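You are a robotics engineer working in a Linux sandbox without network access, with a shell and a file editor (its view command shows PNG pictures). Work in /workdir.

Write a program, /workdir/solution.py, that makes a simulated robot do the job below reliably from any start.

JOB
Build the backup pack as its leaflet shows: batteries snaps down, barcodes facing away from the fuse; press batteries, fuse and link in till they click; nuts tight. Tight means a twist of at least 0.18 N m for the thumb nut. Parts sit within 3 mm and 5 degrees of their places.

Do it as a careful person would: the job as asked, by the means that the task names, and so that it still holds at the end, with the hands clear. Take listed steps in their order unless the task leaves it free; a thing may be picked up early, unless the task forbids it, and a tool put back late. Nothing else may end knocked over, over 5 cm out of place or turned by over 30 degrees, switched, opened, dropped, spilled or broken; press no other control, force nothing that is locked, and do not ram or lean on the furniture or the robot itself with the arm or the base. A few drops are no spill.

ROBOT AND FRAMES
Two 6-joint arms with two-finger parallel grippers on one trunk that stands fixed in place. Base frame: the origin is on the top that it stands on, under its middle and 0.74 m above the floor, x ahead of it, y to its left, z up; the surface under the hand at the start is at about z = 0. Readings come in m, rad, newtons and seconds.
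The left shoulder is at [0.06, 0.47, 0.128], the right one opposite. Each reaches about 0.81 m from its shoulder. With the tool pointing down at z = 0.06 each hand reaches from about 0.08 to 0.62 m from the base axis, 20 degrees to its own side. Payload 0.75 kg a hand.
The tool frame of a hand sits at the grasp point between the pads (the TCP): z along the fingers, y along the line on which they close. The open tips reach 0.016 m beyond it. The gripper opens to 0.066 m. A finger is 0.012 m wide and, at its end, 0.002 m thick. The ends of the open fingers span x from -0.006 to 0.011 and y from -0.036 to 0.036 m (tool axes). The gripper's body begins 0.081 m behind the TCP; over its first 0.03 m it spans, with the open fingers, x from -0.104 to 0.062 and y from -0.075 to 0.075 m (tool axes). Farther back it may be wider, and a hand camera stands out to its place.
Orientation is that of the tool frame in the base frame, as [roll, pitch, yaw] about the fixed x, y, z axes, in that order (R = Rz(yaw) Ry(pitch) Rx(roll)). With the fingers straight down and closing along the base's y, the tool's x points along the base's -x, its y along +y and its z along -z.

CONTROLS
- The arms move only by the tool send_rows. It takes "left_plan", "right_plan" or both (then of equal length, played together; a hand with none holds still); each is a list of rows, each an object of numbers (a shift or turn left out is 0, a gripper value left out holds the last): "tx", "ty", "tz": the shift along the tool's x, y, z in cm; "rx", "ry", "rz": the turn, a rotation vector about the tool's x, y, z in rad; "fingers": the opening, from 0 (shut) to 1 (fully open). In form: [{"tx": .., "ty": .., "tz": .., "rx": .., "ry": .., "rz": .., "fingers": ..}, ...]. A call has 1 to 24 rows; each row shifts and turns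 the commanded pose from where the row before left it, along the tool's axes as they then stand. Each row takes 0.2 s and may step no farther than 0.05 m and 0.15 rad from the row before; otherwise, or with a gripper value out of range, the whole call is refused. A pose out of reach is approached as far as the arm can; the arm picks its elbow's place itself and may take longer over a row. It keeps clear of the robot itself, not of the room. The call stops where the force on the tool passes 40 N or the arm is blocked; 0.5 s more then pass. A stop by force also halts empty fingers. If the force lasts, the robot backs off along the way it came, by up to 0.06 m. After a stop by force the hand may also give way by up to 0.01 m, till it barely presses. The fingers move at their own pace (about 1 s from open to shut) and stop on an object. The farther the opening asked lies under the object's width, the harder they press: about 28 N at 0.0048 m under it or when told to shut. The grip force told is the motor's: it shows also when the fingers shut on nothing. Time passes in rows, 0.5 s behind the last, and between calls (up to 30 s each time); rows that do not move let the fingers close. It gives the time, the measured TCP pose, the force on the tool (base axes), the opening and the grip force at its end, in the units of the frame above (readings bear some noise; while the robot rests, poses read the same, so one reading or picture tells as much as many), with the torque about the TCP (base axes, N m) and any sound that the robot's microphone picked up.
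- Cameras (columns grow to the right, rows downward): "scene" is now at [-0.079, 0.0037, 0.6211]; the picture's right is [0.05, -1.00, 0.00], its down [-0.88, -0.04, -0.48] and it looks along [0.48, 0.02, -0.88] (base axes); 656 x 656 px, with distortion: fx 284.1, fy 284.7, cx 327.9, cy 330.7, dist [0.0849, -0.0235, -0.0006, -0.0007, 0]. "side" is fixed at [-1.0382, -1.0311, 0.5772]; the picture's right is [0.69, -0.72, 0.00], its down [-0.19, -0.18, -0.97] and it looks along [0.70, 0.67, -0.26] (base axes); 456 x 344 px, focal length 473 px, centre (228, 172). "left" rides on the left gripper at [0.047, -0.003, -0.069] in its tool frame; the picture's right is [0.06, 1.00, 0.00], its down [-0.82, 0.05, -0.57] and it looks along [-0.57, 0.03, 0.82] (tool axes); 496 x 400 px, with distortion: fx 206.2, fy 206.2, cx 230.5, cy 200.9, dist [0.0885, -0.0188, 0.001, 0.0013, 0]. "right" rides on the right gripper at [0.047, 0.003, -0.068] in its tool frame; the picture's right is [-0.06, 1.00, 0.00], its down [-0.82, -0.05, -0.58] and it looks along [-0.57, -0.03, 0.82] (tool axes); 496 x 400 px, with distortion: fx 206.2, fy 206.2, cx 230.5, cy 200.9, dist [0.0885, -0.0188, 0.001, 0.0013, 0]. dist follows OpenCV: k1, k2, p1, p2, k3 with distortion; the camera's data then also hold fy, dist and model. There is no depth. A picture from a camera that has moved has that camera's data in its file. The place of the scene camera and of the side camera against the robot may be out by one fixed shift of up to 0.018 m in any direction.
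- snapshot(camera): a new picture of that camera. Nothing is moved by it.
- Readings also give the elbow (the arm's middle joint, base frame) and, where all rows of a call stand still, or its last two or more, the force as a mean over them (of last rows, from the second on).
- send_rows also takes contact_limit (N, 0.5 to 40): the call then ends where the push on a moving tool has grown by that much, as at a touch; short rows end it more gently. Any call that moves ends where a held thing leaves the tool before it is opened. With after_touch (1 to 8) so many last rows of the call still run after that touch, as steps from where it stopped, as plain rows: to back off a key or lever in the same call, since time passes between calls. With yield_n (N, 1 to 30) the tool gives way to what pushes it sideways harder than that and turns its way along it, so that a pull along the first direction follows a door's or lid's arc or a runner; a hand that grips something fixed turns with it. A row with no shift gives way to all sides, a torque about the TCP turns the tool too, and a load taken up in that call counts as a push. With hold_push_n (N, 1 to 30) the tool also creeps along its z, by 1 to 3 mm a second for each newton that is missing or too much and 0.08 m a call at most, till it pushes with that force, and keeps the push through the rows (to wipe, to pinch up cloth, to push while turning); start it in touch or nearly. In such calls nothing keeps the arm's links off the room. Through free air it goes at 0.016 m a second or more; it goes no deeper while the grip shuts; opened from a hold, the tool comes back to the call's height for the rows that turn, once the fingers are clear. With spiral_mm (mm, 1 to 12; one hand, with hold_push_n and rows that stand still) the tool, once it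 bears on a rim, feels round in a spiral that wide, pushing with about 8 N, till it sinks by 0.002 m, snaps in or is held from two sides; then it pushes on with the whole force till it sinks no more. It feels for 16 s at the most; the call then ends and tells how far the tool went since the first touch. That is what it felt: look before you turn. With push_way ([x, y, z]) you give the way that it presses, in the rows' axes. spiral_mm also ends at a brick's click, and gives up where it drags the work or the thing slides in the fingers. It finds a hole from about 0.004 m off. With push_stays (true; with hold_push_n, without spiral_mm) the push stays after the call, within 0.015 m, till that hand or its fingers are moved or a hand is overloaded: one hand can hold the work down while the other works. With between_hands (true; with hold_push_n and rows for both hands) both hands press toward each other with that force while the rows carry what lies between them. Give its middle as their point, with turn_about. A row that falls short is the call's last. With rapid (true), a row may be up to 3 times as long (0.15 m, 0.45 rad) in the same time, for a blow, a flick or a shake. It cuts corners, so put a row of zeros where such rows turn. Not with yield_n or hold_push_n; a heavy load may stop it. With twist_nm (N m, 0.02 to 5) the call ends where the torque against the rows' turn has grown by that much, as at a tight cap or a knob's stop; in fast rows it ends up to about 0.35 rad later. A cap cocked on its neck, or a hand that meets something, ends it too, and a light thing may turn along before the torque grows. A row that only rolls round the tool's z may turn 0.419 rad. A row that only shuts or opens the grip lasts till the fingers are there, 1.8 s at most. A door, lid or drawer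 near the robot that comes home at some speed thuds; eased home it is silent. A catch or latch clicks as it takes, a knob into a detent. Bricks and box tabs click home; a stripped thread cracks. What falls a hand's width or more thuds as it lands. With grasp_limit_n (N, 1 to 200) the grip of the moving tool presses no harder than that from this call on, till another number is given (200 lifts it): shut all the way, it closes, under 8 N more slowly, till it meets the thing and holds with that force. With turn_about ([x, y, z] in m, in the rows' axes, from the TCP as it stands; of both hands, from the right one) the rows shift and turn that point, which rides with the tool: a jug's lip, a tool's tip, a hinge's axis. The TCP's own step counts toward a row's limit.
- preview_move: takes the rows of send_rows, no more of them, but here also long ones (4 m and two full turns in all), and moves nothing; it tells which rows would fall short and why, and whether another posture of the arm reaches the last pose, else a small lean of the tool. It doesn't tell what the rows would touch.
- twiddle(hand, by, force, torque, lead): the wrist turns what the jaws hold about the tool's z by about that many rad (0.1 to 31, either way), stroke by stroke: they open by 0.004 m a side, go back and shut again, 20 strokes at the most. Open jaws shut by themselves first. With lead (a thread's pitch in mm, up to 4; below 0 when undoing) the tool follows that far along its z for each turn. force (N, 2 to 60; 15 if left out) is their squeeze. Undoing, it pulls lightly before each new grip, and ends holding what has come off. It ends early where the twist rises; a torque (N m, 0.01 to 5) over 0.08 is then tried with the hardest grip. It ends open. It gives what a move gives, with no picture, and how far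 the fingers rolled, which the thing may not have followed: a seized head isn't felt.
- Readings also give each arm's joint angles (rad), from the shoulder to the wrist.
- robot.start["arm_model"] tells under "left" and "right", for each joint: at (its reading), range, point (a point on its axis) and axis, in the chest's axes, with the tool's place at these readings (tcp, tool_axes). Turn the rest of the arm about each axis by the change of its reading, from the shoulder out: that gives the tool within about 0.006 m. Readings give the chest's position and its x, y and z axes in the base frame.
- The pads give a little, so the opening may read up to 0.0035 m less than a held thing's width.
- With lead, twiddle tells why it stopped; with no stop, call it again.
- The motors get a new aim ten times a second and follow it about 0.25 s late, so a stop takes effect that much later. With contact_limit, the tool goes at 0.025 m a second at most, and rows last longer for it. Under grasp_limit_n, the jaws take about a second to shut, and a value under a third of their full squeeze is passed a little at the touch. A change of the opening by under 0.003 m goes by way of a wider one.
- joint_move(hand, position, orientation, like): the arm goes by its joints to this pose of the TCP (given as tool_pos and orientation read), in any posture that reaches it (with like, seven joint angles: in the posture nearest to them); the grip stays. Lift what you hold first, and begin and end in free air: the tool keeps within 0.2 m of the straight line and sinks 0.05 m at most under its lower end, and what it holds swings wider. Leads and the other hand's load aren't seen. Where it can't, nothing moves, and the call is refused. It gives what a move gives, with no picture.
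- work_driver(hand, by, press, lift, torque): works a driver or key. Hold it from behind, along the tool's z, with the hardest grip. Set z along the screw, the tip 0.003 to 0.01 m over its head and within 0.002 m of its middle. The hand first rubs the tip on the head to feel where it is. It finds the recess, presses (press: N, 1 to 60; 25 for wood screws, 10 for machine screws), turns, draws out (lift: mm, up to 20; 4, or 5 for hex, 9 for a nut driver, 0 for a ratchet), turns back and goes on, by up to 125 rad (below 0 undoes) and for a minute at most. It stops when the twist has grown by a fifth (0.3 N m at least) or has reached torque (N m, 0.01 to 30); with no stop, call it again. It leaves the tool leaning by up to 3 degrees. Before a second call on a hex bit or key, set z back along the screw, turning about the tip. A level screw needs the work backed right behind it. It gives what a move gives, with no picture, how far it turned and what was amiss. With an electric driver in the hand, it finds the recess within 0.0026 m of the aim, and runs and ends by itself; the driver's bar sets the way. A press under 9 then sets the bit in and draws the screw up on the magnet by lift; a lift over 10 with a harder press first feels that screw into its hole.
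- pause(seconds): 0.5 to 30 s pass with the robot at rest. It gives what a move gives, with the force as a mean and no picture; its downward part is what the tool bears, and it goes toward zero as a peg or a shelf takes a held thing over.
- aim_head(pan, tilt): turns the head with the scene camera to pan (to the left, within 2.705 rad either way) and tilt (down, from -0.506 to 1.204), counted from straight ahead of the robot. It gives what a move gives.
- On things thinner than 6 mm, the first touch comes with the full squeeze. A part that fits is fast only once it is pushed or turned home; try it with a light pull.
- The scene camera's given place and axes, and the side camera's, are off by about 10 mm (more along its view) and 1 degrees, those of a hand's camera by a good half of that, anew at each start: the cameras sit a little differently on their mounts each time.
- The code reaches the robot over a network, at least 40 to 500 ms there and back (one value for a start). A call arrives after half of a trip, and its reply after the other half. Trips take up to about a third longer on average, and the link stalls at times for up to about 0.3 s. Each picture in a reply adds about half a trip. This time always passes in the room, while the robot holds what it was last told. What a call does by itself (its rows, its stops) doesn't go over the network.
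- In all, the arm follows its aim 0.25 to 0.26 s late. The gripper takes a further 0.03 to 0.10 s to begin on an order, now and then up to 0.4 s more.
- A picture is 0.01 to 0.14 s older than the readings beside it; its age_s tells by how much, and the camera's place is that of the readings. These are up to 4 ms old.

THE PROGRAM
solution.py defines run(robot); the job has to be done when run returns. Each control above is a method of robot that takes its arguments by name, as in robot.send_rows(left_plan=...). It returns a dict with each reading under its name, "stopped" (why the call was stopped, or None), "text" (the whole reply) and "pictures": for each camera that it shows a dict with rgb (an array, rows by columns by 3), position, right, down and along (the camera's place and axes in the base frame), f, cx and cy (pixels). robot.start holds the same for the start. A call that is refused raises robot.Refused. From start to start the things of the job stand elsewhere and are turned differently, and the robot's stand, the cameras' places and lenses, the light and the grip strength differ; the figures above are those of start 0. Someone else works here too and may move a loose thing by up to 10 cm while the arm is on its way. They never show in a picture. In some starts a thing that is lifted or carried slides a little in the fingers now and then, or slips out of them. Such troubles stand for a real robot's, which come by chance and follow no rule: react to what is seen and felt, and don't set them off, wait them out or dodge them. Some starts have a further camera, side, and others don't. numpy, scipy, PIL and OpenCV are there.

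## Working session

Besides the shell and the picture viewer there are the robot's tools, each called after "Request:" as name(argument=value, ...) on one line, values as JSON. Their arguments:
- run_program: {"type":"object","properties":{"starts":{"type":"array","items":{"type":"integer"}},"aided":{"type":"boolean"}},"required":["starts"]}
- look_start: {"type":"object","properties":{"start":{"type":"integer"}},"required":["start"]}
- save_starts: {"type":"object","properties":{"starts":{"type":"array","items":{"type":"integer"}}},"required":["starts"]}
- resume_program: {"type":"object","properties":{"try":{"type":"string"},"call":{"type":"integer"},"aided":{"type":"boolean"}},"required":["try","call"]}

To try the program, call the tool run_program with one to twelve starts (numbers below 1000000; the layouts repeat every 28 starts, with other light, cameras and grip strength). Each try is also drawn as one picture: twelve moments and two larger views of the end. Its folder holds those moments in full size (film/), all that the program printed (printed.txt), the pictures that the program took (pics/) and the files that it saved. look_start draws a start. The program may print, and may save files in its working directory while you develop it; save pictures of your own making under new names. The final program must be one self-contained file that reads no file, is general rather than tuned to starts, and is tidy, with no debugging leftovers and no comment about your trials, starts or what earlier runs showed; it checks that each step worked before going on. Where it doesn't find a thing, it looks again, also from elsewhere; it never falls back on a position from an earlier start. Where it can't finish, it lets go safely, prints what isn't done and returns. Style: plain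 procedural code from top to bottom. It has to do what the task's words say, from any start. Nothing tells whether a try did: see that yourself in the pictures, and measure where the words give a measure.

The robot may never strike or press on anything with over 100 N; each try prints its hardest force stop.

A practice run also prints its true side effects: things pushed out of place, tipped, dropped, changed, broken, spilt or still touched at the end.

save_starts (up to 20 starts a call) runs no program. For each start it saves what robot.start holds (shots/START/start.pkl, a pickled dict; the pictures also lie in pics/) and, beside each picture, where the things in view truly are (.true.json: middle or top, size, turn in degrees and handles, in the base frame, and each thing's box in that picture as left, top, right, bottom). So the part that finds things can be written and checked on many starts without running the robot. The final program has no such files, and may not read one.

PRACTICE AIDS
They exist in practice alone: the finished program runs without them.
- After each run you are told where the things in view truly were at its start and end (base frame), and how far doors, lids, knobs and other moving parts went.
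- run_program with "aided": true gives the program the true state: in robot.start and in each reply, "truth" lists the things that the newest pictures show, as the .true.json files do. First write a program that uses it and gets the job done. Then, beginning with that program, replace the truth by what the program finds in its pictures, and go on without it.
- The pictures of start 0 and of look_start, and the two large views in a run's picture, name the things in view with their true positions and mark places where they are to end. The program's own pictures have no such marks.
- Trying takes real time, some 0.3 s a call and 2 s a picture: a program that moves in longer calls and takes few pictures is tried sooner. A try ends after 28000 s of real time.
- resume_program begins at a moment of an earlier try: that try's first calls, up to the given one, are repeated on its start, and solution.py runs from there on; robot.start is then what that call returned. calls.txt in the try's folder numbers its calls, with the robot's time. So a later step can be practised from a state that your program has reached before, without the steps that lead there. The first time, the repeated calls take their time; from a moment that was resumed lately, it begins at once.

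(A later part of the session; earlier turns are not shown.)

```bash
cd /workdir; cat src/a_head.py src/b_solid.py src/c_models.py
```

```text
"""Builds the backup pack: batteries, clamp plate, thumb nuts, fuse and link, in the leaflet's order.

The arms' readings are some millimetres and degrees off, so every grasp and every insertion is
steered by the hand camera: the outlines of simple solid models are fitted to its pictures.
Poses are 4x4 matrices in metres. A thing's frame has x to the right, y away from the robot
and z up, with its origin under its middle.
"""
from itertools import product

import cv2
import numpy as np
from scipy.spatial.transform import Rotation

MM = 0.001
DEG = np.pi / 180


# ---------------------------------------------------------------- poses

def pose(shift=(0, 0, 0), turn=(0, 0, 0)):
    T = np.eye(4)
    T[:3, :3] = cv2.Rodrigues(np.array(turn, float))[0]
    T[:3, 3] = shift
    return T


def at(x=0.0, y=0.0, z=0.0, yaw=0.0):
    """A pose from millimetres and degrees."""
    return pose((x * MM, y * MM, z * MM), (0, 0, yaw * DEG))


def inv(T):
    return np.linalg.inv(T)


def about(axis, angle):
    return pose(turn=np.eye(3)[axis] * angle)


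def carry(T, points):
    """Points moved by a pose, or by each of a stack of poses."""
    return np.asarray(points) @ np.swapaxes(T[..., :3, :3], -1, -2) + T[..., None, :3, 3]


def raised(T, height):
    T = T.copy()
    T[..., 2, 3] += height
    return T


def turn_of(T):
    return Rotation.from_matrix(T[:3, :3]).as_rotvec()


def gap(A, B):
    """Shift and turn that lead from A to B, in A's axes."""
    D = inv(A) @ B
    return np.r_[D[:3, 3], turn_of(D)]


def yaw_of(T):
    return np.arctan2(T[1, 0], T[0, 0])


def unit(v):
    return v / np.maximum(np.linalg.norm(v, axis=-1, keepdims=True), 1e-12)


def spread(x, y, z, rx, ry, rz):
    """Standard deviations from millimetres and degrees."""
    return np.array([x * MM, y * MM, z * MM, rx * DEG, ry * DEG, rz * DEG])


# ---------------------------------------------------------------- solid models

def prism(corners, z0, z1, colour, edge):
    """An upright convex prism (mm) whose edges are rounded by `edge`."""
    corners = np.array(corners, float) * MM
    count = len(corners)
    side = unit(np.roll(corners, -1, 0) - corners)
    out = np.c_[side[:, 1], -side[:, 0]]
    before = np.roll(out, 1, 0)
    core = corners - edge * MM * (out + before) / (1 + np.sum(out * before, 1, keepdims=True))
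    points = np.r_[np.c_[core, np.full(count, (z0 + edge) * MM)],
                   np.c_[core, np.full(count, (z1 - edge) * MM)]]
    normals = np.r_[np.c_[out, np.zeros(count)], [[0, 0, -1], [0, 0, 1]]]
    offsets = np.r_[np.sum(out * corners, 1), -z0 * MM, z1 * MM]
    i = np.arange(count)
    j = (i + 1) % count
    edges = np.r_[np.c_[i, j, i, np.full(count, count)],
                  np.c_[i + count, j + count, i, np.full(count, count + 1)],
                  np.c_[j, j + count, i, j]]
    middle = points.mean(0)
    return dict(points=points, normals=normals, offsets=offsets, edges=edges, colour=colour, edge=edge * MM,
                middle=middle, radius=np.linalg.norm(points - middle, axis=1).max() + 2 * edge * MM)


def box(x, y, width, depth, z0, z1, colour, edge=0.0):
    corners = [(x + a * width / 2, y + b * depth / 2) for a, b in ((-1, -1), (1, -1), (1, 1), (-1, 1))]
    return prism(corners, z0, z1, colour, edge)


def drum(x, y, across, z0, z1, colour, edge=0.0, sides=24):
    angles = np.arange(sides) * 2 * np.pi / sides
    return prism(np.c_[x + across / 2 * np.cos(angles), y + across / 2 * np.sin(angles)], z0, z1, colour, edge)


def placed(T, solids):
    moved = []
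    for solid in solids:
        normals = solid['normals'] @ T[:3, :3].T
        moved.append(dict(solid, points=carry(T, solid['points']), middle=carry(T, [solid['middle']])[0],
                          normals=normals, offsets=solid['offsets'] + normals @ T[:3, 3]))
    return moved


def bounds(solids):
    """The lowest and the highest corner of the box round some solids."""
    return (np.min([s['points'].min(0) - s['edge'] for s in solids], 0),
            np.max([s['points'].max(0) + s['edge'] for s in solids], 0))


def edge_points(solids, spacing):
    """Points along the edges of some solids, about `spacing` apart."""
    a, b = np.concatenate([solid['points'][solid['edges'][:, :2]] for solid in solids]).transpose(1, 0, 2)
    counts = (np.linalg.norm(b - a, axis=1) / spacing).astype(int) + 2
    which = np.repeat(np.arange(len(a)), counts)
    share = (np.arange(len(which)) - np.repeat(np.cumsum(counts) - counts, counts)) / (counts[which] - 1)
    points = a[which] + share[:, None] * (b - a)[which]
    points = points[np.argsort(-points[:, 2])]
    return points[np.unique(np.floor(points / spacing), axis=0, return_index=True)[1]]


def ray_depths(solids, eye, rays):
    """How far each ray goes till it enters each solid (inf where it misses)."""
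    depths = np.full((len(rays), len(solids)), np.inf)
    if not solids:
        return depths
    ways = np.array([solid['middle'] for solid in solids]) - eye
    near = np.sum(ways ** 2, 1) - (rays @ ways.T) ** 2 < np.array([solid['radius'] for solid in solids]) ** 2
    for k in np.flatnonzero(near.any(0)):
        solid, which = solids[k], np.flatnonzero(near[:, k])
        slope = rays[which] @ solid['normals'].T
        slope[np.abs(slope) < 1e-9] = 1e-9
        reach = (solid['offsets'] - solid['normals'] @ eye) / slope
        enter = np.where(slope < 0, reach, -np.inf).max(1)
        leave = np.where(slope > 0, reach, np.inf).min(1)
        depths[which, k] = np.where((enter < leave) & (enter > 0), enter, np.inf)
    return depths


def clearance(points, solids, enough):
    """How far each point is from the nearest solid (below 0: inside it), up to `enough`."""
    flat = points.reshape(-1, 3)
    x, y, z = flat.T.copy()
    least, most = flat.min(0) - enough, flat.max(0) + enough
    found = np.full(len(flat), float(enough))
    for solid in solids:
        low, high = bounds([solid])
        if np.all(low < most) and np.all(high > least):
            low, high = low - enough, high + enough
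            which = np.flatnonzero((z < high[2]) & (x > low[0]) & (x < high[0]) & (y > low[1]) & (y < high[1]))
            found[which] = np.minimum(found[which], (flat[which] @ solid['normals'].T - solid['offsets']).max(1))
    return found.reshape(points.shape[:-1])


# ---------------------------------------------------------------- the things (mm)

BOARD_TOP = 8.0
DECK = 22.0
PLATE_SEAT = 70.0
NUT_SEAT = 75.0
STUD_TOP = 85.0
SOCKETS = [(x, y) for y in (41.1, -0.9) for x in (0, -44, 44)]
HOLDERS = [(x, y) for y in (35, -20) for x in (0, -60, 60)]
STUDS = [(82, 20), (-82, 20)]
FUSE_SOCKET = (-40, -49)
LINK_SOCKET = (40, -49)

# The first solid of each part is the one that it is found by. A battery's barcode faces along y.
PARTS = {
    'battery': [box(0, 0, 26, 17, 3, 48.5, 'teal', 1.9), box(-12, -8.2, 3.6, 2.2, 2.5, 47, 'stripe'),
                box(0, 8.4, 20, 0.4, 28, 39, 'label'), box(0, 0, 24, 15, 2.8, 3.2, 'snaps'),
                box(0, 0, 20, 7, 0, 3, 'snaps')],
    'plate': [box(0, 0, 59.5, 13.5, 5, 23, 'dark', 1.6), box(0, 0, 192, 54, 0, 5, 'light', 0.5)],
    'nut': [drum(0, 0, 26.9, 4.8, 14.9, 'yellow', 0.3), drum(0, 0, 13, 0, 4.8, 'yellow'),
            drum(0, 0, 6.4, 14.9, 15, 'bore', sides=12), drum(0, 0, 6.4, -0.1, 0, 'bore', sides=12)],
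    'fuse': [box(0, 0, 32, 14, 11, 34, 'yellow', 2), box(0, 0, 26, 10, 0, 11, 'yellow')],
    'link': [drum(0, 0, 22, 11.5, 37, 'red', 2.2), drum(0, 0, 14, 0, 11.5, 'yellow', 1)],
}
ROUND = ('nut', 'link')
MIDDLES = {kind: pose(np.mean(bounds(solids), 0)) for kind, solids in PARTS.items()}

STANDS = {
    'base': ([box(0, 0, 210, 140, 0, DECK, 'light', 2.2),
              box(*FUSE_SOCKET, 34.7, 18.2, DECK, DECK + 9.9, 'dark'),
              drum(*LINK_SOCKET, 23.1, DECK, DECK + 12, 'dark')]
             + [box(x, y, 35.1, 25.7, DECK, DECK + 11.8, 'dark') for x, y in SOCKETS]
             + [drum(x, y, 12, DECK, PLATE_SEAT, 'steel', sides=6) for x, y in STUDS]
             + [drum(x, y, 6, PLATE_SEAT, STUD_TOP, 'steel', sides=6) for x, y in STUDS]),
    'battery board': ([box(0, 0, 200, 140, 0, BOARD_TOP, 'board')]
                      + [box(x, y, 36.3, 27, BOARD_TOP, 20, 'dark') for x, y in HOLDERS]),
    'parts board': ([box(0, 0, 200, 140, 0, BOARD_TOP, 'board'),
                     box(-70, -32, 35.8, 19.8, BOARD_TOP, 16, 'dark'),
                     drum(-18, -32, 23.9, BOARD_TOP, 19, 'dark')]
                    + [box(x, 33, 7.5, 60, BOARD_TOP, 16, 'dark') for x in (50, -50)]),
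    'leaflet': placed(about(0, -27 * DEG), [box(0, 1, 420, 2, 0, 297, 'light'), box(0, 0, 410, 1, 8, 290, 'print'),
                                            box(0, 32, 418, 60, 0, 296, 'prop')]),
}

WORK_STANDS = ('base', 'battery board', 'parts board')

# Where the parts are kept on their boards.
STOCK = {
    'battery board': [('battery', at(x, y, BOARD_TOP)) for x, y in HOLDERS],
    'parts board': [('plate', at(0, 33, 16)), ('nut', at(30, -32, BOARD_TOP)), ('nut', at(77, -32, BOARD_TOP)),
                    ('fuse', at(-70, -32, BOARD_TOP)), ('link', at(-18, -32, BOARD_TOP))],
}
```

```bash
cd /workdir; cat src/d_vision.py src/e_fingers.py
```

```text
# ---------------------------------------------------------------- fitting outlines to pictures

# For each colour, the mix of red, green and blue in which it stands out from its surroundings.
CHANNELS = {'dark': (-0.33, -0.34, -0.33), 'light': (0.33, 0.34, 0.33), 'teal': (-1.6, 0.8, 0.8),
            'yellow': (0.7, 0.4, -1.1), 'bore': (-0.7, -0.4, 1.1), 'red': (1.3, -0.9, -0.4)}
# The step in that mix that counts as a full edge.
CONTRAST = {'dark': 0.26, 'light': 0.18, 'teal': 0.16, 'yellow': 0.22, 'bore': 0.18, 'red': 0.22}
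BRIGHT_COLOURS = ('teal', 'yellow', 'red')
GLARE = 0.2


def view_of(picture, width=None):
    """A picture made ready for fitting: grey is made neutral and of brightness one."""
    rgb = picture['rgb'].astype(np.float32)
    pixels = rgb[::4, ::4].reshape(-1, 3)
    light = pixels.mean(1)
    grey = (np.ptp(pixels, axis=1) < 0.25 * light) & (light > 0.6 * np.percentile(light, 80))
    rgb = rgb / np.maximum(np.median(pixels[grey] if grey.sum() > 50 else pixels, axis=0), 1)
    smooth = cv2.GaussianBlur(rgb, (0, 0), 0.7)
    camera = np.eye(4)
    camera[:3] = np.c_[picture['right'], picture['down'], picture['along'], picture['position']]
    camera[:3, :3] = Rotation.from_matrix(camera[:3, :3]).as_matrix()
    return dict(rgb=rgb, smooth=smooth, camera=camera, width=width, held=[], hidden=np.zeros(rgb.shape[:2], np.uint8),
                focal=np.array([picture['f'], picture.get('fy', picture['f'])]),
                centre=np.array([picture['cx'], picture['cy']]) - 0.5,
                dist=np.array(picture.get('dist', np.zeros(5)), float),
                channels={name: smooth @ np.float32(mix) for name, mix in CHANNELS.items()})


def project(view, points):
    """Pixels of points given in the camera's axes."""
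    depth = np.maximum(points[..., 2], 0.003)
    x, y = points[..., 0] / depth, points[..., 1] / depth
    k1, k2, p1, p2, k3 = view['dist']
    r2 = np.minimum(x * x + y * y, 3.0)
    scale = 1 + r2 * (k1 + r2 * (k2 + r2 * k3))
    u = x * scale + 2 * p1 * x * y + p2 * (r2 + 2 * x * x)
    v = y * scale + 2 * p2 * x * y + p1 * (r2 + 2 * y * y)
    return np.stack([u, v], -1) * view['focal'] + view['centre']


def pixels_of(view, T, points):
    """Pixels of points given in the frame T."""
    return project(view, carry(inv(view['camera']) @ T, points))


def rays_of(view, pixels):
    """The directions in which pixels look."""
    pixels = np.array(pixels, float).reshape(-1, 2)
    rays = np.c_[(pixels - view['centre']) / view['focal'], np.ones(len(pixels))]
    for _ in range(12):
        rays[:, :2] += 0.8 * (pixels - project(view, rays)) / view['focal']
    return unit(rays) @ view['camera'][:3, :3].T


def sample(image, pixels):
    pixels = pixels.astype(np.float32)
    flat = pixels.reshape(len(pixels), -1, 2)
    values = cv2.remap(image, flat[..., 0], flat[..., 1], cv2.INTER_LINEAR, borderMode=cv2.BORDER_REPLICATE)
    return values.reshape(pixels.shape[:-1] + image.shape[2:])


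def in_sight(view, pixels, margin=3):
    rows, columns = view['hidden'].shape
    u, v = np.round(pixels).astype(int).T
    inside = (u >= margin) & (u < columns - margin) & (v >= margin) & (v < rows - margin)
    return inside & (view['hidden'][v.clip(0, rows - 1), u.clip(0, columns - 1)] == 0)


def outline(view, T, solids, others=(), spacing=3.0):
    """Points on the visible outline of the solids, whose frame lies at T. `others` only hide or back them.

    A glossy face that is seen almost edge on loses its colour, so the edge before it counts as outline too.
    """
    seen = inv(view['camera']) @ T
    eye = inv(seen)[:3, 3]
    pixel = 1 / view['focal'][0]
    pieces = []
    for k, solid in enumerate(solids):
        if solid['colour'] not in CHANNELS:
            continue
        facing = (solid['normals'] @ eye - solid['offsets'] + solid['edge']) / np.linalg.norm(solid['middle'] - eye)
        facing = np.sort(facing[solid['edges'][:, 2:]], 1)
        glare = GLARE * (solid['colour'] == 'teal')
        edges = solid['edges'][(facing[:, 0] <= 0) & (facing[:, 1] > 0) | (facing[:, 0] <= glare) & (facing[:, 1] > 2 * glare)]
        a, b = solid['points'][edges[:, 0]], solid['points'][edges[:, 1]]
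        length = np.linalg.norm(b - a, axis=1) / np.linalg.norm((a + b) / 2 - eye, axis=1)
        counts = np.maximum(1, np.round(length / pixel / spacing)).astype(int)
        which = np.repeat(np.arange(len(edges)), counts)
        share = (np.arange(len(which)) - np.repeat(np.cumsum(counts) - counts, counts) + 0.5) / counts[which]
        points = a[which] + share[:, None] * (b - a)[which]
        along = unit(b - a)[which]
        out = unit(np.cross(along, points - eye))
        out *= np.sign(np.sum(out * (points - solid['middle']), 1))[:, None]
        pieces.append((points + solid['edge'] * out, along, out, np.full(len(which), k)))
    points, along, out, owner = (np.concatenate(p) for p in zip(*pieces))
    keep = in_sight(view, pixels_of(view, T, points)) & (carry(seen, points)[:, 2] > 0.02)
    points, along, out, owner = (v[keep] for v in (points, along, out, owner))
    others = list(others) + view['held']
    colours = np.array([solid['colour'] for solid in solids + others])
    far = np.linalg.norm(points - eye, axis=1)
    rays = np.concatenate([unit(points + aside * pixel * far[:, None] * out - eye) for aside in (-0.3, -2.5, 3.0)])
    depths = np.c_[ray_depths(solids, eye, rays), ray_depths(others, view['camera'][:3, 3], rays @ T[:3, :3].T)]
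    depths[np.arange(len(rays)), np.tile(owner, 3)] = np.inf
    on, inside, outside = np.split(depths, 3)
    behind = np.where(np.isfinite(outside.min(1)), colours[outside.argmin(1)], 'table')
    own = colours[owner]
    keep = ((on.min(1) > far - 0.7 * MM) & (inside.min(1) > far - 4 * MM)
            & (outside.min(1) > far - 4 * MM - 6 * pixel * far) & (behind != own)
            & ~(np.isin(own, ('dark', 'light')) & np.isin(behind, BRIGHT_COLOURS + ('held',))))
    return dict(points=points[keep], along=along[keep], out=out[keep], colour=own[keep])


def in_picture(view, T, marks):
    """Pixels of outline points, and the outward normals there."""
    pixels = pixels_of(view, T, marks['points'])
    along = unit(pixels_of(view, T, marks['points'] + 1e-4 * marks['along']) - pixels)
    out = pixels_of(view, T, marks['points'] + 1e-4 * marks['out']) - pixels
    return pixels, unit(out - along * np.sum(out * along, 1, keepdims=True))


def find_edges(view, pixels, normals, colours, reach):
    """Along each normal: the way to the nearest strong edge of the right kind, and its strength."""
    steps = np.arange(-reach - 1.5, reach + 1.51, 0.5)
    along = normals[:, ::-1] * [1, -1]
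    grid = (pixels[:, None, None] + steps[None, :, None, None] * normals[:, None, None]
            + np.array([-1.2, 0, 1.2])[None, None, :, None] * along[:, None, None])
    profile = np.zeros(grid.shape[:2])
    for colour in set(colours):
        profile[colours == colour] = sample(view['channels'][colour], grid[colours == colour]).mean(2)
    fall = profile[:, :-4] - profile[:, 4:]
    steps = steps[3:-3]
    left, middle, right = fall[:, :-2], fall[:, 1:-1], fall[:, 2:]
    peaks = np.where((middle >= left) & (middle > right), middle, 0)
    best = np.argmax(peaks * np.exp(-0.5 * (steps / max(reach, 2.5)) ** 2), 1)
    i = np.arange(len(pixels)), best
    fine = 0.5 * (left[i] - right[i]) / np.minimum(left[i] - 2 * middle[i] + right[i], -1e-6)
    return steps[best] + 0.5 * np.clip(fine, -1, 1), peaks[i]


def edge_equations(view, T, marks, reach):
    """Linear equations for the small move of a frame that lays its outline on the picture's edges."""
    pixels, normals = in_picture(view, T, marks)
    miss, strength = find_edges(view, pixels, normals, marks['colour'], reach)
    slope = np.stack([np.sum((pixels_of(view, T, marks['points'] + 1e-5 * axis) - pixels) * normals, 1) / 1e-5
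                      for axis in np.eye(3)], 1)
    trust = np.clip(strength / [CONTRAST[colour] for colour in marks['colour']] - 0.1, 0, 1)
    return np.c_[slope, np.cross(marks['points'], slope)], miss, trust


def solve_step(J, miss, trust, reach, pull, sigma):
    """A robust least-squares step, drawn toward `pull` with the standard deviations `sigma`."""
    step = np.zeros(J.shape[1])
    prior = np.diag(1 / np.asarray(sigma) ** 2)
    for soft in (0.6, 0.35, 0.25):
        weight = trust / (1 + ((miss - J @ step) / (soft * reach)) ** 2) ** 2 / (0.5 * reach + 0.5) ** 2
        normal = J.T @ (J * weight[:, None]) + prior
        step = np.linalg.solve(normal, J.T @ (weight * miss) + prior @ pull)
    return step


def fit(views, T, solids, sigma, others=(), reaches=(8, 5, 3, 2, 2), expected=None):
    """Refines T, the pose of the solids, from one or more views.

    Blur makes a whole outline look a little larger or smaller; that is fitted along with the pose.
    Returns the pose, the share of the outline that lies on an edge, and the number of such points.
    """
    expected = T if expected is None else expected
    for reach in reaches:
        outlines = [(view, outline(view, T, solids, others)) for view in views]
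        equations = [edge_equations(view, T, marks, reach) for view, marks in outlines if len(marks['points']) >= 8]
        if not equations:
            return T, 0.0, 0
        J, miss, trust = (np.concatenate(e) for e in zip(*equations))
        J = np.c_[J, np.ones(len(J))]
        step = solve_step(J, miss, trust, reach, np.r_[gap(T, expected), 0], np.r_[sigma, 0.3])
        T = T @ pose(step[:3], step[3:6])
    good = trust / (1 + ((miss - J @ step) / 1.1) ** 4)
    return T, good.mean(), int(good.sum())


def fit_near(view, T, solids, sigma, others=()):
    """Like fit, but from several starts round T, so that it does not settle on the wrong edges."""
    starts = [np.zeros(3)] + [side * axis * 2 * sigma[:3] for axis in np.eye(3) for side in (1, -1)]
    fits = [fit([view], T @ pose(start), solids, sigma, others, expected=T) for start in starts]
    return max(fits, key=lambda f: f[1] - 0.002 * np.sum((gap(T, f[0]) / sigma) ** 2))


def search(view, T, solids, sigma, others=(), radius=0.025, yaws=(-6, 0, 6), tries=4):
    """Like fit, from a rough guess: the outline is first slid and turned in its own plane."""
    stride = 2.5 * np.linalg.norm((T - view['camera'])[:3, 3]) / view['focal'][0]
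    steps = np.arange(-radius, radius + stride / 2, stride)
    shifts = np.stack(np.meshgrid(steps, steps, [0.0]), -1)[:, :, 0] @ T[:3, :3].T
    seen_shifts = (shifts @ view['camera'][:3, :3]).astype(np.float32)
    slopes = {}
    candidates = []
    for yaw in yaws:
        turned = T @ at(yaw=yaw)
        marks = outline(view, turned, solids, others, spacing=5)
        if len(marks['points']) < 8:
            continue
        normals = in_picture(view, turned, marks)[1]
        points = carry(inv(view['camera']) @ turned, marks['points']).astype(np.float32)
        score = np.zeros(shifts.shape[:2], np.float32)
        for colour in set(marks['colour']):
            if colour not in slopes:
                soft = cv2.GaussianBlur(view['channels'][colour], (0, 0), 1.5)
                slope = np.dstack(np.gradient(soft)[::-1]) * (view['hidden'] == 0)[..., None]
                slopes[colour] = slope / (np.linalg.norm(slope, axis=2, keepdims=True) + 0.2 * CONTRAST[colour])
                slopes[colour][[0, -1]] = slopes[colour][:, [0, -1]] = 0
            own = marks['colour'] == colour
            found = sample(slopes[colour], project(view, points[own, None, None] + seen_shifts))
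            score -= np.einsum('nijk,nk->ij', found, normals[own]) / len(points)
        for row, column in np.argwhere(score == cv2.dilate(score, np.ones((5, 5)))):
            candidates.append((score[row, column], pose(shifts[row, column]) @ turned))
    candidates.sort(key=lambda c: -c[0])
    fits = [fit([view], start, solids, sigma, others, reaches=(8, 6, 4, 3, 2, 2)) for _, start in candidates[:tries]]
    return max(fits, key=lambda f: f[1] ** 2 * np.sqrt(f[2]), default=(T, 0.0, 0))


# ---------------------------------------------------------------- the fingers in the hand's pictures

# Outline edges of a finger in the tool's axes (mm, y counted from its pad), and the side that is free.
FINGER_EDGES = [((-2.6, 0.1, 13.6), (-23.1, 5.8, -43.2), (-1, 0, 0), 40),
                ((8.4, 2.7, 14.2), (15.9, 18.6, -22.6), (1, 0, 1), 40),
                ((0.2, -0.1, 16.0), (6.1, -0.05, 16.0), (0, 0, 1), 10)]
FINGER_SHADES = [[(-1.7, 0, 16), (8, 0, 16), (8, 1.9, 16), (17.4, 21.8, -30), (10, 25, -52), (-26, 6.6, -51)],
                 [(14.8, 2, -17), (14.8, 100, -17), (-26, 75, -51), (-26, 6.6, -51)]]


def finger_points(points, width, side):
    return (np.array(points, float) * MM + [0, width / 2, 0]) * [1, side, 1]


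def finger_marks(width):
    parts = []
    for side in (1, -1):
        for a, b, out, count in FINGER_EDGES:
            a, b = finger_points([a, b], width, side)
            parts.append((np.linspace(a, b, count), np.tile(unit(b - a), (count, 1)), np.tile(out, (count, 1))))
    points, along, out = (np.concatenate(p) for p in zip(*parts))
    return dict(points=points, along=along, out=out.astype(float), colour=np.full(len(points), 'dark'))


def fit_mount(views, given):
    """The camera's true pose in the tool's axes, from the fingers' outlines, and the share that fits."""
    views = [dict(view, camera=np.eye(4)) for view in views]
    best = (given, 0.0)
    for guess in [(0, 0, 0), (6, 0, 0), (-6, 0, 0), (0, 6, 0), (0, -6, 0)]:
        for depth in (0, 10, -10):
            T = inv(given @ at(guess[0], guess[1], depth))
            for reach in (25, 18, 12, 8, 5, 3, 2, 2):
                equations = []
                for view in views:
                    marks = finger_marks(view['width'])
                    J, miss, trust = edge_equations(view, T, marks, reach)
                    equations.append((J, miss, trust * in_sight(view, in_picture(view, T, marks)[0])))
                J, miss, trust = (np.concatenate(e) for e in zip(*equations))
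                step = solve_step(J, miss, trust, reach, gap(T, inv(given)), spread(6, 4, 6, 0.4, 0.4, 0.4))
                T = T @ pose(step[:3], step[3:])
            share = np.mean((np.abs(miss) < 1) & (trust > 0.05))
            if share > best[1]:
                best = (inv(T), share)
            if share > 0.9:
                return best
    return best


def hide_fingers(view, mount):
    for side in (1, -1):
        for shade in FINGER_SHADES:
            corners = finger_points(shade, view['width'], side)
            rim = np.concatenate([np.linspace(a, b, 12) for a, b in zip(corners, np.roll(corners, -1, 0))])
            pixels = project(view, carry(inv(mount), rim))
            cv2.fillPoly(view['hidden'], [np.round(pixels.clip(-3000, 3000)).astype(np.int32)], 1)
    view['hidden'] = cv2.dilate(view['hidden'], cv2.getStructuringElement(cv2.MORPH_ELLIPSE, (7, 7)))
```

```bash
cd /workdir; cat src/f_loose.py src/h_look.py
```

```text
# ---------------------------------------------------------------- parts that may lie any way round

ORIENTATIONS = Rotation.random(3000, random_state=0).as_matrix()
COMPASS = np.array([(np.cos(angle), np.sin(angle)) for angle in np.arange(16) * np.pi / 8])
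# For each colour, a mix of red, green and blue that reaches the brightness only on parts of that colour.
TINGES = {'teal': (-6.4, 3.2, 3.2), 'yellow': (0, 3.6, -3.6), 'red': (3.3, -5.5, 2.2)}


def tinge(view, colour):
    """How much each pixel is of a colour, from 0 to 1."""
    light = view['channels']['light']
    if colour == 'dark':
        return np.clip((0.85 - light) / 0.4, 0, 1)
    return np.clip(view['smooth'] @ np.float32(TINGES[colour]) / (light + 0.15) - 0.1, 0, 1)


def first_hits(view, rays, solids):
    """For each ray the number of the first solid that it meets (-1 for none), and the way to it."""
    depths = np.c_[ray_depths(solids, view['camera'][:3, 3], rays), np.full(len(rays), 9.0)]
    first = depths.argmin(1)
    return np.where(first < len(solids), first, -1), depths.min(1)


def patches(view, kind, others):
    """Patches of a part's colour and size that no known thing accounts for: their rims' rays, and their places."""
    solid = PARTS[kind][0]
    eye = view['camera'][:3, 3]
    mask = ((tinge(view, solid['colour']) > 0.45) & (view['hidden'] == 0)).astype(np.uint8)
    if len(rows) == 0:
        return []
    rays = rays_of(view, np.c_[columns, rows])
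    first, far = first_hits(view, rays, others)
    colours = np.array([other['colour'] for other in others] + ['table'])[first]
    known = (colours == solid['colour']) | ((colours == 'print') & (eye[2] + far * rays[:, 2] > 0.035))
    explained = np.zeros_like(mask)
    explained[rows[known], columns[known]] = 1
    small = np.ones((3, 3))
    mask = cv2.morphologyEx(mask, cv2.MORPH_CLOSE, small) & ~cv2.dilate(explained, small)
    mask = cv2.morphologyEx(mask, cv2.MORPH_OPEN, small)
    count, labels = cv2.connectedComponents(cv2.dilate(mask, small, iterations=2 if view['width'] else 1))
    found = []
    for label in range(1, count):
        rim = rays_of(view, cv2.convexHull(cv2.findNonZero(mask * (labels == label))))
        middle = unit(rim.max(0) + rim.min(0))
        if middle[2] < -0.3:
            far = min((0.02 - eye[2]) / middle[2], first_hits(view, middle[None], others)[1][0] - 0.012)
            if 0.3 < far * np.linalg.norm(rim - middle, axis=1).max() / solid['radius'] < 1.9:
                found.append((rim, eye + far * middle))
    return found


def likely_poses(kind, rims, eyes, spot, count=10):
    """Poses of a part, unlike each other, whose hulls best fill the rims seen from some eyes."""
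    solids = [solid for solid in PARTS[kind][:2] if solid['colour'] == PARTS[kind][0]['colour']]
    points = np.concatenate([solid['points'][::3 if kind in ROUND else 1] for solid in solids])
    middle = solids[0]['middle']
    turned = (points - middle) @ ORIENTATIONS.transpose(0, 2, 1)
    places = np.tile(spot, (len(ORIENTATIONS), 1))
    for _ in range(4):
        slopes, misses = [], []
        for rim, eye in zip(rims, eyes):
            axis = unit(rim.mean(0))
            across = unit(np.cross(axis, (0.6, 0.8, 0)))
            sides = COMPASS @ [across, np.cross(axis, across)]
            far = (places.mean(0) - eye) @ axis
            ways = turned + places[:, None] - eye
            hull = (ways @ sides.T / (ways @ axis)[..., None]).max(1) + solids[0]['edge'] / far
            misses.append(far * ((rim @ sides.T / (rim @ axis)[:, None]).max(0) - hull))
            slopes.append(sides)
        slopes, misses = np.concatenate(slopes), np.concatenate(misses, 1)
        steps = misses @ slopes @ np.linalg.inv(slopes.T @ slopes + 0.05 * np.eye(3))
        places += steps
    misses -= steps @ slopes.T
    badness = np.sum(np.where(misses > 0, 1, 0.4) * misses ** 2, 1)
    shapes, poses = [], []
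    for k in np.argsort(badness)[:400]:
        shape = np.cov(turned[k].T) / np.sum(np.var(points, 0))
        if len(poses) < count and all(np.linalg.norm(shape - other) > 0.12 for other in shapes):
            T = pose(places[k] - ORIENTATIONS[k] @ middle)
            T[:3, :3] = ORIENTATIONS[k]
            shapes.append(shape)
            poses.append(T)
    return poses


def colour_match(views, T, kind, others):
    """How well a part at T accounts for the colours in the pictures there, from 0 to 1."""
    solids = placed(T, PARTS[kind])
    both, either = 0.0, 1e-6
    for view in views:
        corners = pixels_of(view, np.eye(4), np.concatenate([solid['points'] for solid in solids]))
        (u0, v0), (u1, v1) = np.clip([corners.min(0) - 6, corners.max(0) + 7], 0, view['hidden'].shape[::-1]).astype(int)
        pixels = np.mgrid[u0:u1, v0:v1].reshape(2, -1).T
        pixels = pixels[in_sight(view, pixels)]
        every = solids + others + view['held']
        first = first_hits(view, rays_of(view, pixels), every)[0]
        colours = np.array([solid['colour'] for solid in every] + ['table'])[first]
        own = (first >= 0) & (first < len(solids))
        for colour in {solid['colour'] for solid in solids} & {'dark', *BRIGHT_COLOURS}:
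            beside = ~np.isin(colours, (colour, 'bore', 'held')) & (colour != 'dark')
            counts = (own & (colours != 'bore')) | beside
            seen, expected = tinge(view, colour)[pixels[counts, 1], pixels[counts, 0]], (colours == colour)[counts]
            both += np.sum(seen * expected)
            either += np.sum(np.maximum(seen, expected))
    return both / either


def flips(kind, T):
    """The poses in which a part, or the plate's handle, fills much the same room as at T."""
    middle = pose(PARTS[kind][0]['middle'])
    turns = [np.eye(4), about(0, np.pi)] + ([about(1, np.pi), about(2, np.pi)] if kind == 'battery' else [])
    if kind == 'plate':
        turns = [about(0, np.arctan2(-T[2, 1], T[2, 2]) + roll * DEG) for roll in (0, 15, -15, 35, -35)]
        turns = [np.eye(4)] * int(T[2, 2] > 0.4) + turns
    return [T @ middle @ turn @ inv(middle) for turn in turns]


def sunk(kind, T, others):
    """How deep a part at T would be in the table or in the things round it. Sockets and bores leave room."""
    body = placed(T, PARTS[kind][:2])
    points = np.concatenate([solid['points'] for solid in body] + [[solid['middle'] for solid in body]])
    firm = [solid for solid in others if solid['colour'] not in ('dark', 'steel')]
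    return -min(clearance(points, firm, 0.001).min(), points[:, 2].min(), 0)


def rated(views, kind, others, T, share):
    """A fitted pose of a loose part, with how well it accounts for the pictures and whether that is enough."""
    match, depth = colour_match(views, T, kind, others), max(sunk(kind, T, others) - 0.002, 0)
    return dict(at=T, rating=share + 1.5 * match - 60 * depth, share=share, match=match, depth=depth,
                good=share > 0.45 and match > 0.55 and depth < 0.004 and (T @ MIDDLES[kind])[2, 3] < 0.12)


def plate_poses(view, others, near):
    """Poses in which the plate's outline fits the scene camera's picture: it is tried level first, then tipped."""
    solids, found = placed(inv(MIDDLES['plate']), PARTS['plate']), []
    for roll, height in product((0, 30, -30, 60, -60), (15, 45, 80)):
        T, share, _ = search(view, pose((*near[:2], height * MM)), placed(about(0, roll * DEG), solids),
                             spread(10, 10, 20, 15, 10, 5), radius=0.17, yaws=range(-180, 0, 4))
        found.append(rated([view], 'plate', others, T @ about(0, roll * DEG) @ inv(MIDDLES['plate']), share))
        log('plate', roll, height, share, found[-1]['match'], found[-1]['depth'], T[:3, 3] / MM, found[-1]['at'][:3, 2])
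        if height == 80 and any(f['good'] and f['share'] > 0.7 for f in found):
            break
    return [max(found, key=lambda f: f['rating'])['at']]


def locate(views, kind, others, spot, guess=None):
    """The pose of a loose part near a spot, from several views, or None."""
    rims, eyes = [], []
    for view in views:
        near = [(np.linalg.norm(place - spot), rim) for rim, place in patches(view, kind, others)]
        distance, rim = min(near, key=lambda p: p[0], default=(1, None))
        if distance < 0.05:
            rims.append(rim)
            eyes.append(view['camera'][:3, 3])
    poses = ([] if guess is None else [guess]) + (likely_poses(kind, rims, eyes, spot) if rims else [])
    if not poses:
        return None
    solids = placed(inv(MIDDLES[kind]), PARTS[kind])
    reaches = (16, 11, 8, 5, 3, 2, 2) if kind == 'plate' else (8, 6, 4, 3, 2, 2)
    for keep, ways in ((10, 2), (3, 6)):
        found = []
        for start in [T for likely in poses[:keep] for T in flips(kind, likely)[:ways]]:
            T, share, count = fit(views, start @ MIDDLES[kind], solids, spread(6, 6, 6, 15, 15, 15), others, reaches)
            found.append(rated(views, kind, others, T @ inv(MIDDLES[kind]), share * min(count / 40, 1)))
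        found.sort(key=lambda f: -f['rating'])
        poses = [f['at'] for f in found]
    log('locate', kind, len(rims), [(round(float(f['share']), 2), round(float(f['match']), 2), round(f['depth'] * 1000), int(np.arccos(f['at'][2, 2]) / DEG)) for f in found[:8:2]], view=views[0], T=poses[0], solids=PARTS[kind], others=others)
    return poses[0] if found[0]['good'] else None


# ---------------------------------------------------------------- what the cameras tell

def place_of(world, part):
    return world[part['on']] @ part['at']


def solids_of(world, stand, but=None):
    """A stand with the parts that are on it, in its own frame."""
    return STANDS[stand] + [solid for part in world['parts'] if part['on'] == stand and part is not but
                            for solid in placed(part['at'], PARTS[part['kind']])]


def surroundings(world, but=None, stands=STANDS):
    return [solid for stand in stands for solid in placed(world[stand], solids_of(world, stand, but))]


def scene_view(robot):
    return view_of(robot.snapshot(camera='scene')['pictures']['scene'])


def find_stand(view, world, stand, around, radius):
    """A stand's pose from the scene camera, or None."""
    T, share, _ = search(view, around, solids_of(world, stand), spread(30, 30, 15, 0.7, 0.7, 10),
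                         radius=radius, yaws=range(-42, 43, 7), tries=6)
    log('stand', stand, share, T[:3, 3] / MM, yaw_of(T) / DEG, view=view, T=T, solids=solids_of(world, stand))
    if share < 0.35:
        return None
    eye = view['camera'][:3, 3]
    return pose((eye + (T[:3, 3] - eye) * eye[2] / (eye[2] - T[2, 3])) * [1, 1, 0], (0, 0, yaw_of(T)))


def calibrate(arm):
    """Finds how the hand's camera sits on its mount."""
    views = []
    for opening in (0.025, FULL_OPENING, 0.035, 0.055, 0.015, 0.045):
        grip(arm, opening)
        views.append(view_of(arm['robot'].snapshot(camera=arm['hand'])['pictures'][arm['hand']], arm['width']))
        if len(views) % 2 == 0:
            arm['mount'], share = fit_mount(views[-2:], inv(arm['read']) @ views[-1]['camera'])
            log('calibrate', share)
            if share > 0.7:
                return
    raise Trouble(f"the {arm['hand']} camera does not show its fingers")


def align(arm, view):
    """Sets a hand's picture where the hand is now known to be."""
    view['camera'] = tool(arm) @ arm['mount']
    part = arm['held']
    if part:
        view['held'] = [dict(solid, colour='held') for solid in placed(tool(arm) @ part['at'], PARTS[part['kind']])]


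def hand_view(arm):
    view = view_of(arm['robot'].snapshot(camera=arm['hand'])['pictures'][arm['hand']], arm['width'])
    hide_fingers(view, arm['mount'])
    align(arm, view)
    return view


def nearest_fix(arm, T):
    """The fix that was taken in the pose most like T, and how unlike that was (m)."""
    ranked = [(np.linalg.norm((fix['tool'] - T)[:3, 3]) + np.linalg.norm(gap(fix['tool'], T)[3:] * [0.2, 0.2, 0.1])
               + 0.0005 * age, fix) for age, fix in enumerate(arm['fixes'][::-1])]
    return min(ranked, key=lambda r: r[0], default=(1.0, arm['fix']))[::-1]


def sight_stand(arm, view, world, stand):
    """Puts the arm's reading right from its picture of a stand, or of all where that one hardly shows.

    Returns whether they were seen.
    """
    pivot = world[stand].copy()
    pivot[:3, 3] = tool(arm)[:3, 3]
    solids = placed(inv(pivot), surroundings(world, stands=[stand]))
    if len(outline(view, pivot, solids)['points']) < 130:
        solids = placed(inv(pivot), surroundings(world, stands=WORK_STANDS))
    unlike = nearest_fix(arm, tool(arm))[1]
    T, share, count = pivot, 0.0, 0
    if unlike < 0.4:
        T, share, count = fit_near(view, pivot, solids, spread(2, 2, 1.2, 0.7, 0.7, 0.7) * max(1, unlike / 0.12))
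    if share < 0.68:
        found = search(view, pivot, solids, spread(15, 15, 8, 3, 3, 4), radius=0.04)
        if found[1] > share + 0.05 and found[2] > count:
            T, share, count = found
    log('sight', stand, share, count, gap(pivot, T) / spread(1, 1, 1, 1, 1, 1), 'unlike', unlike, view=view, T=T, solids=solids)
    if share < 0.45 or count < 45 or np.linalg.norm(gap(pivot, T)[3:5]) > 10 * DEG:
        return False
    true = pivot @ inv(T) @ tool(arm)
    arm['fix'] = dict(stand=stand, tool=true, shift=(true - arm['read'])[:3, 3],
                      skew=true[:3, :3] @ arm['read'][:3, :3].T)
    arm['fixes'].append(arm['fix'])
    align(arm, view)
    return True


def sight_part(view, world, part, sigma):
    """Refines the pose of a part that is not held from a hand's picture. Returns whether it was seen."""
    kind, others = part['kind'], surroundings(world, part)
    middle = pose(carry(place_of(world, part), [PARTS[kind][0]['middle']])[0])
    solids = placed(inv(middle) @ place_of(world, part), PARTS[kind])
    T, share, count = fit_near(view, middle, solids, sigma, others)
    seen = T @ inv(middle) @ place_of(world, part)
    match = colour_match([view], seen, kind, others)
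    log('part', kind, share, count, match, gap(middle, T) / spread(1, 1, 1, 1, 1, 1), view=view, T=T, solids=solids, others=others)
    if share < 0.35 or count < 10 or match < 0.45:
        return False
    part['at'] = inv(world[part['on']]) @ seen
    return True


def fit_held(view, pads, solids):
    """Where a part is that was grasped at the pads: still there, or slid down between them and perhaps tipped."""
    T, share, count = fit([view], pads, solids, spread(0.8, 0.4, 0.3, 0.5, 0.3, 0.7), reaches=(5, 3, 2, 2))
    down = unit(-pads[2, :3] * [1, 0, 1])
    for way in (np.array([0, 0, 1]), down)[:2 if abs(down[0]) > 0.1 else 1]:
        for slide, tip in product(range(0, 19, 3), (0, 5, -5)):
            start = pads @ pose(way * slide * MM, (0, tip * DEG, 0))
            found = fit([view], start, solids, spread(0.5, 0.4, 2, 0.5, 1.5, 0.7), reaches=(5, 3, 2, 2))
            moved = gap(pads, found[0]) / spread(1, 1, 1, 1, 1, 1)
            rating = found[1] - 0.05 - 0.015 * np.sum(np.cross(moved[:3], way) ** 2) - 0.002 * moved[4] ** 2
            if rating > share and found[2] > 0.6 * count and moved[:3] @ way > -1:
                T, share, count = found[0], rating, found[2]
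    for x, z in product(range(-9, 10, 3), repeat=2) if share < 0.5 else ():
        found = fit([view], pads @ at(x, 0, z), solids, spread(2, 0.4, 2, 0.5, 2, 0.7), reaches=(5, 3, 2, 2))
        rating = found[1] - 0.1 - np.sum((gap(pads, found[0]) / spread(30, 30, 30, 25, 25, 25)) ** 2)
        if rating > share and found[2] >= count:
            T, share, count = found[0], rating, found[2]
    return T, share, count


def sight_held(arm, view):
    """Finds how the part sits between the pads. Returns whether it was seen."""
    part, pads = arm['held'], tool(arm) @ PADS
    solids = placed(inv(PADS) @ part['grasped at'], PARTS[part['kind']])
    T, share, count = fit_held(dict(view, held=[]), pads, solids)
    log('held', part['kind'], share, count, gap(pads, T) / spread(1, 1, 1, 1, 1, 1), view=dict(view, held=[]), T=T, solids=solids)
    if share < 0.4:
        return False
    part['at'] = inv(tool(arm)) @ T @ inv(PADS) @ part['grasped at']
    align(arm, view)
    return True


def faces_camera(camera, T):
    """How squarely a battery's side with the barcode faces a camera (below 0: its other side does)."""
    return unit(carry(inv(T @ at(z=30)), [camera[:3, 3]]))[0, 1]


def barcode_vote(view, T, others):
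    """1 where a picture shows that a battery at T has its barcode along y, -1 where it has not, else 0.

    The barcode's label is black on white, and so is far less teal than the side below it.
    """
    facing, eye = faces_camera(view['camera'], T), view['camera'][:3, 3]
    tints = []
    for low, high in ((31, 37), (19, 25)):
        x, z = np.meshgrid(np.linspace(-7, 7, 15), np.linspace(low, high, 5))
        points = carry(T, np.c_[x.ravel(), np.full(x.size, np.sign(facing) * 8.5), z.ravel()] * MM)
        pixels = pixels_of(view, np.eye(4), points)
        unhidden = first_hits(view, unit(points - eye), others)[1] > np.linalg.norm(points - eye, axis=1)
        pixels = pixels[in_sight(view, pixels) & unhidden]
        if abs(facing) < 0.25 or len(pixels) < 45:
            return 0
        red, green, blue = sample(view['rgb'], pixels).mean(0)
        tints.append(1 - 2 * red / (green + blue))
    log('barcode', facing, np.array(tints), tints[0] / tints[1])
    if tints[1] < 0.1 or 0.25 < tints[0] / tints[1] < 0.45:
        return 0
    return int(np.sign(facing) * np.sign(0.35 - tints[0] / tints[1]))
```

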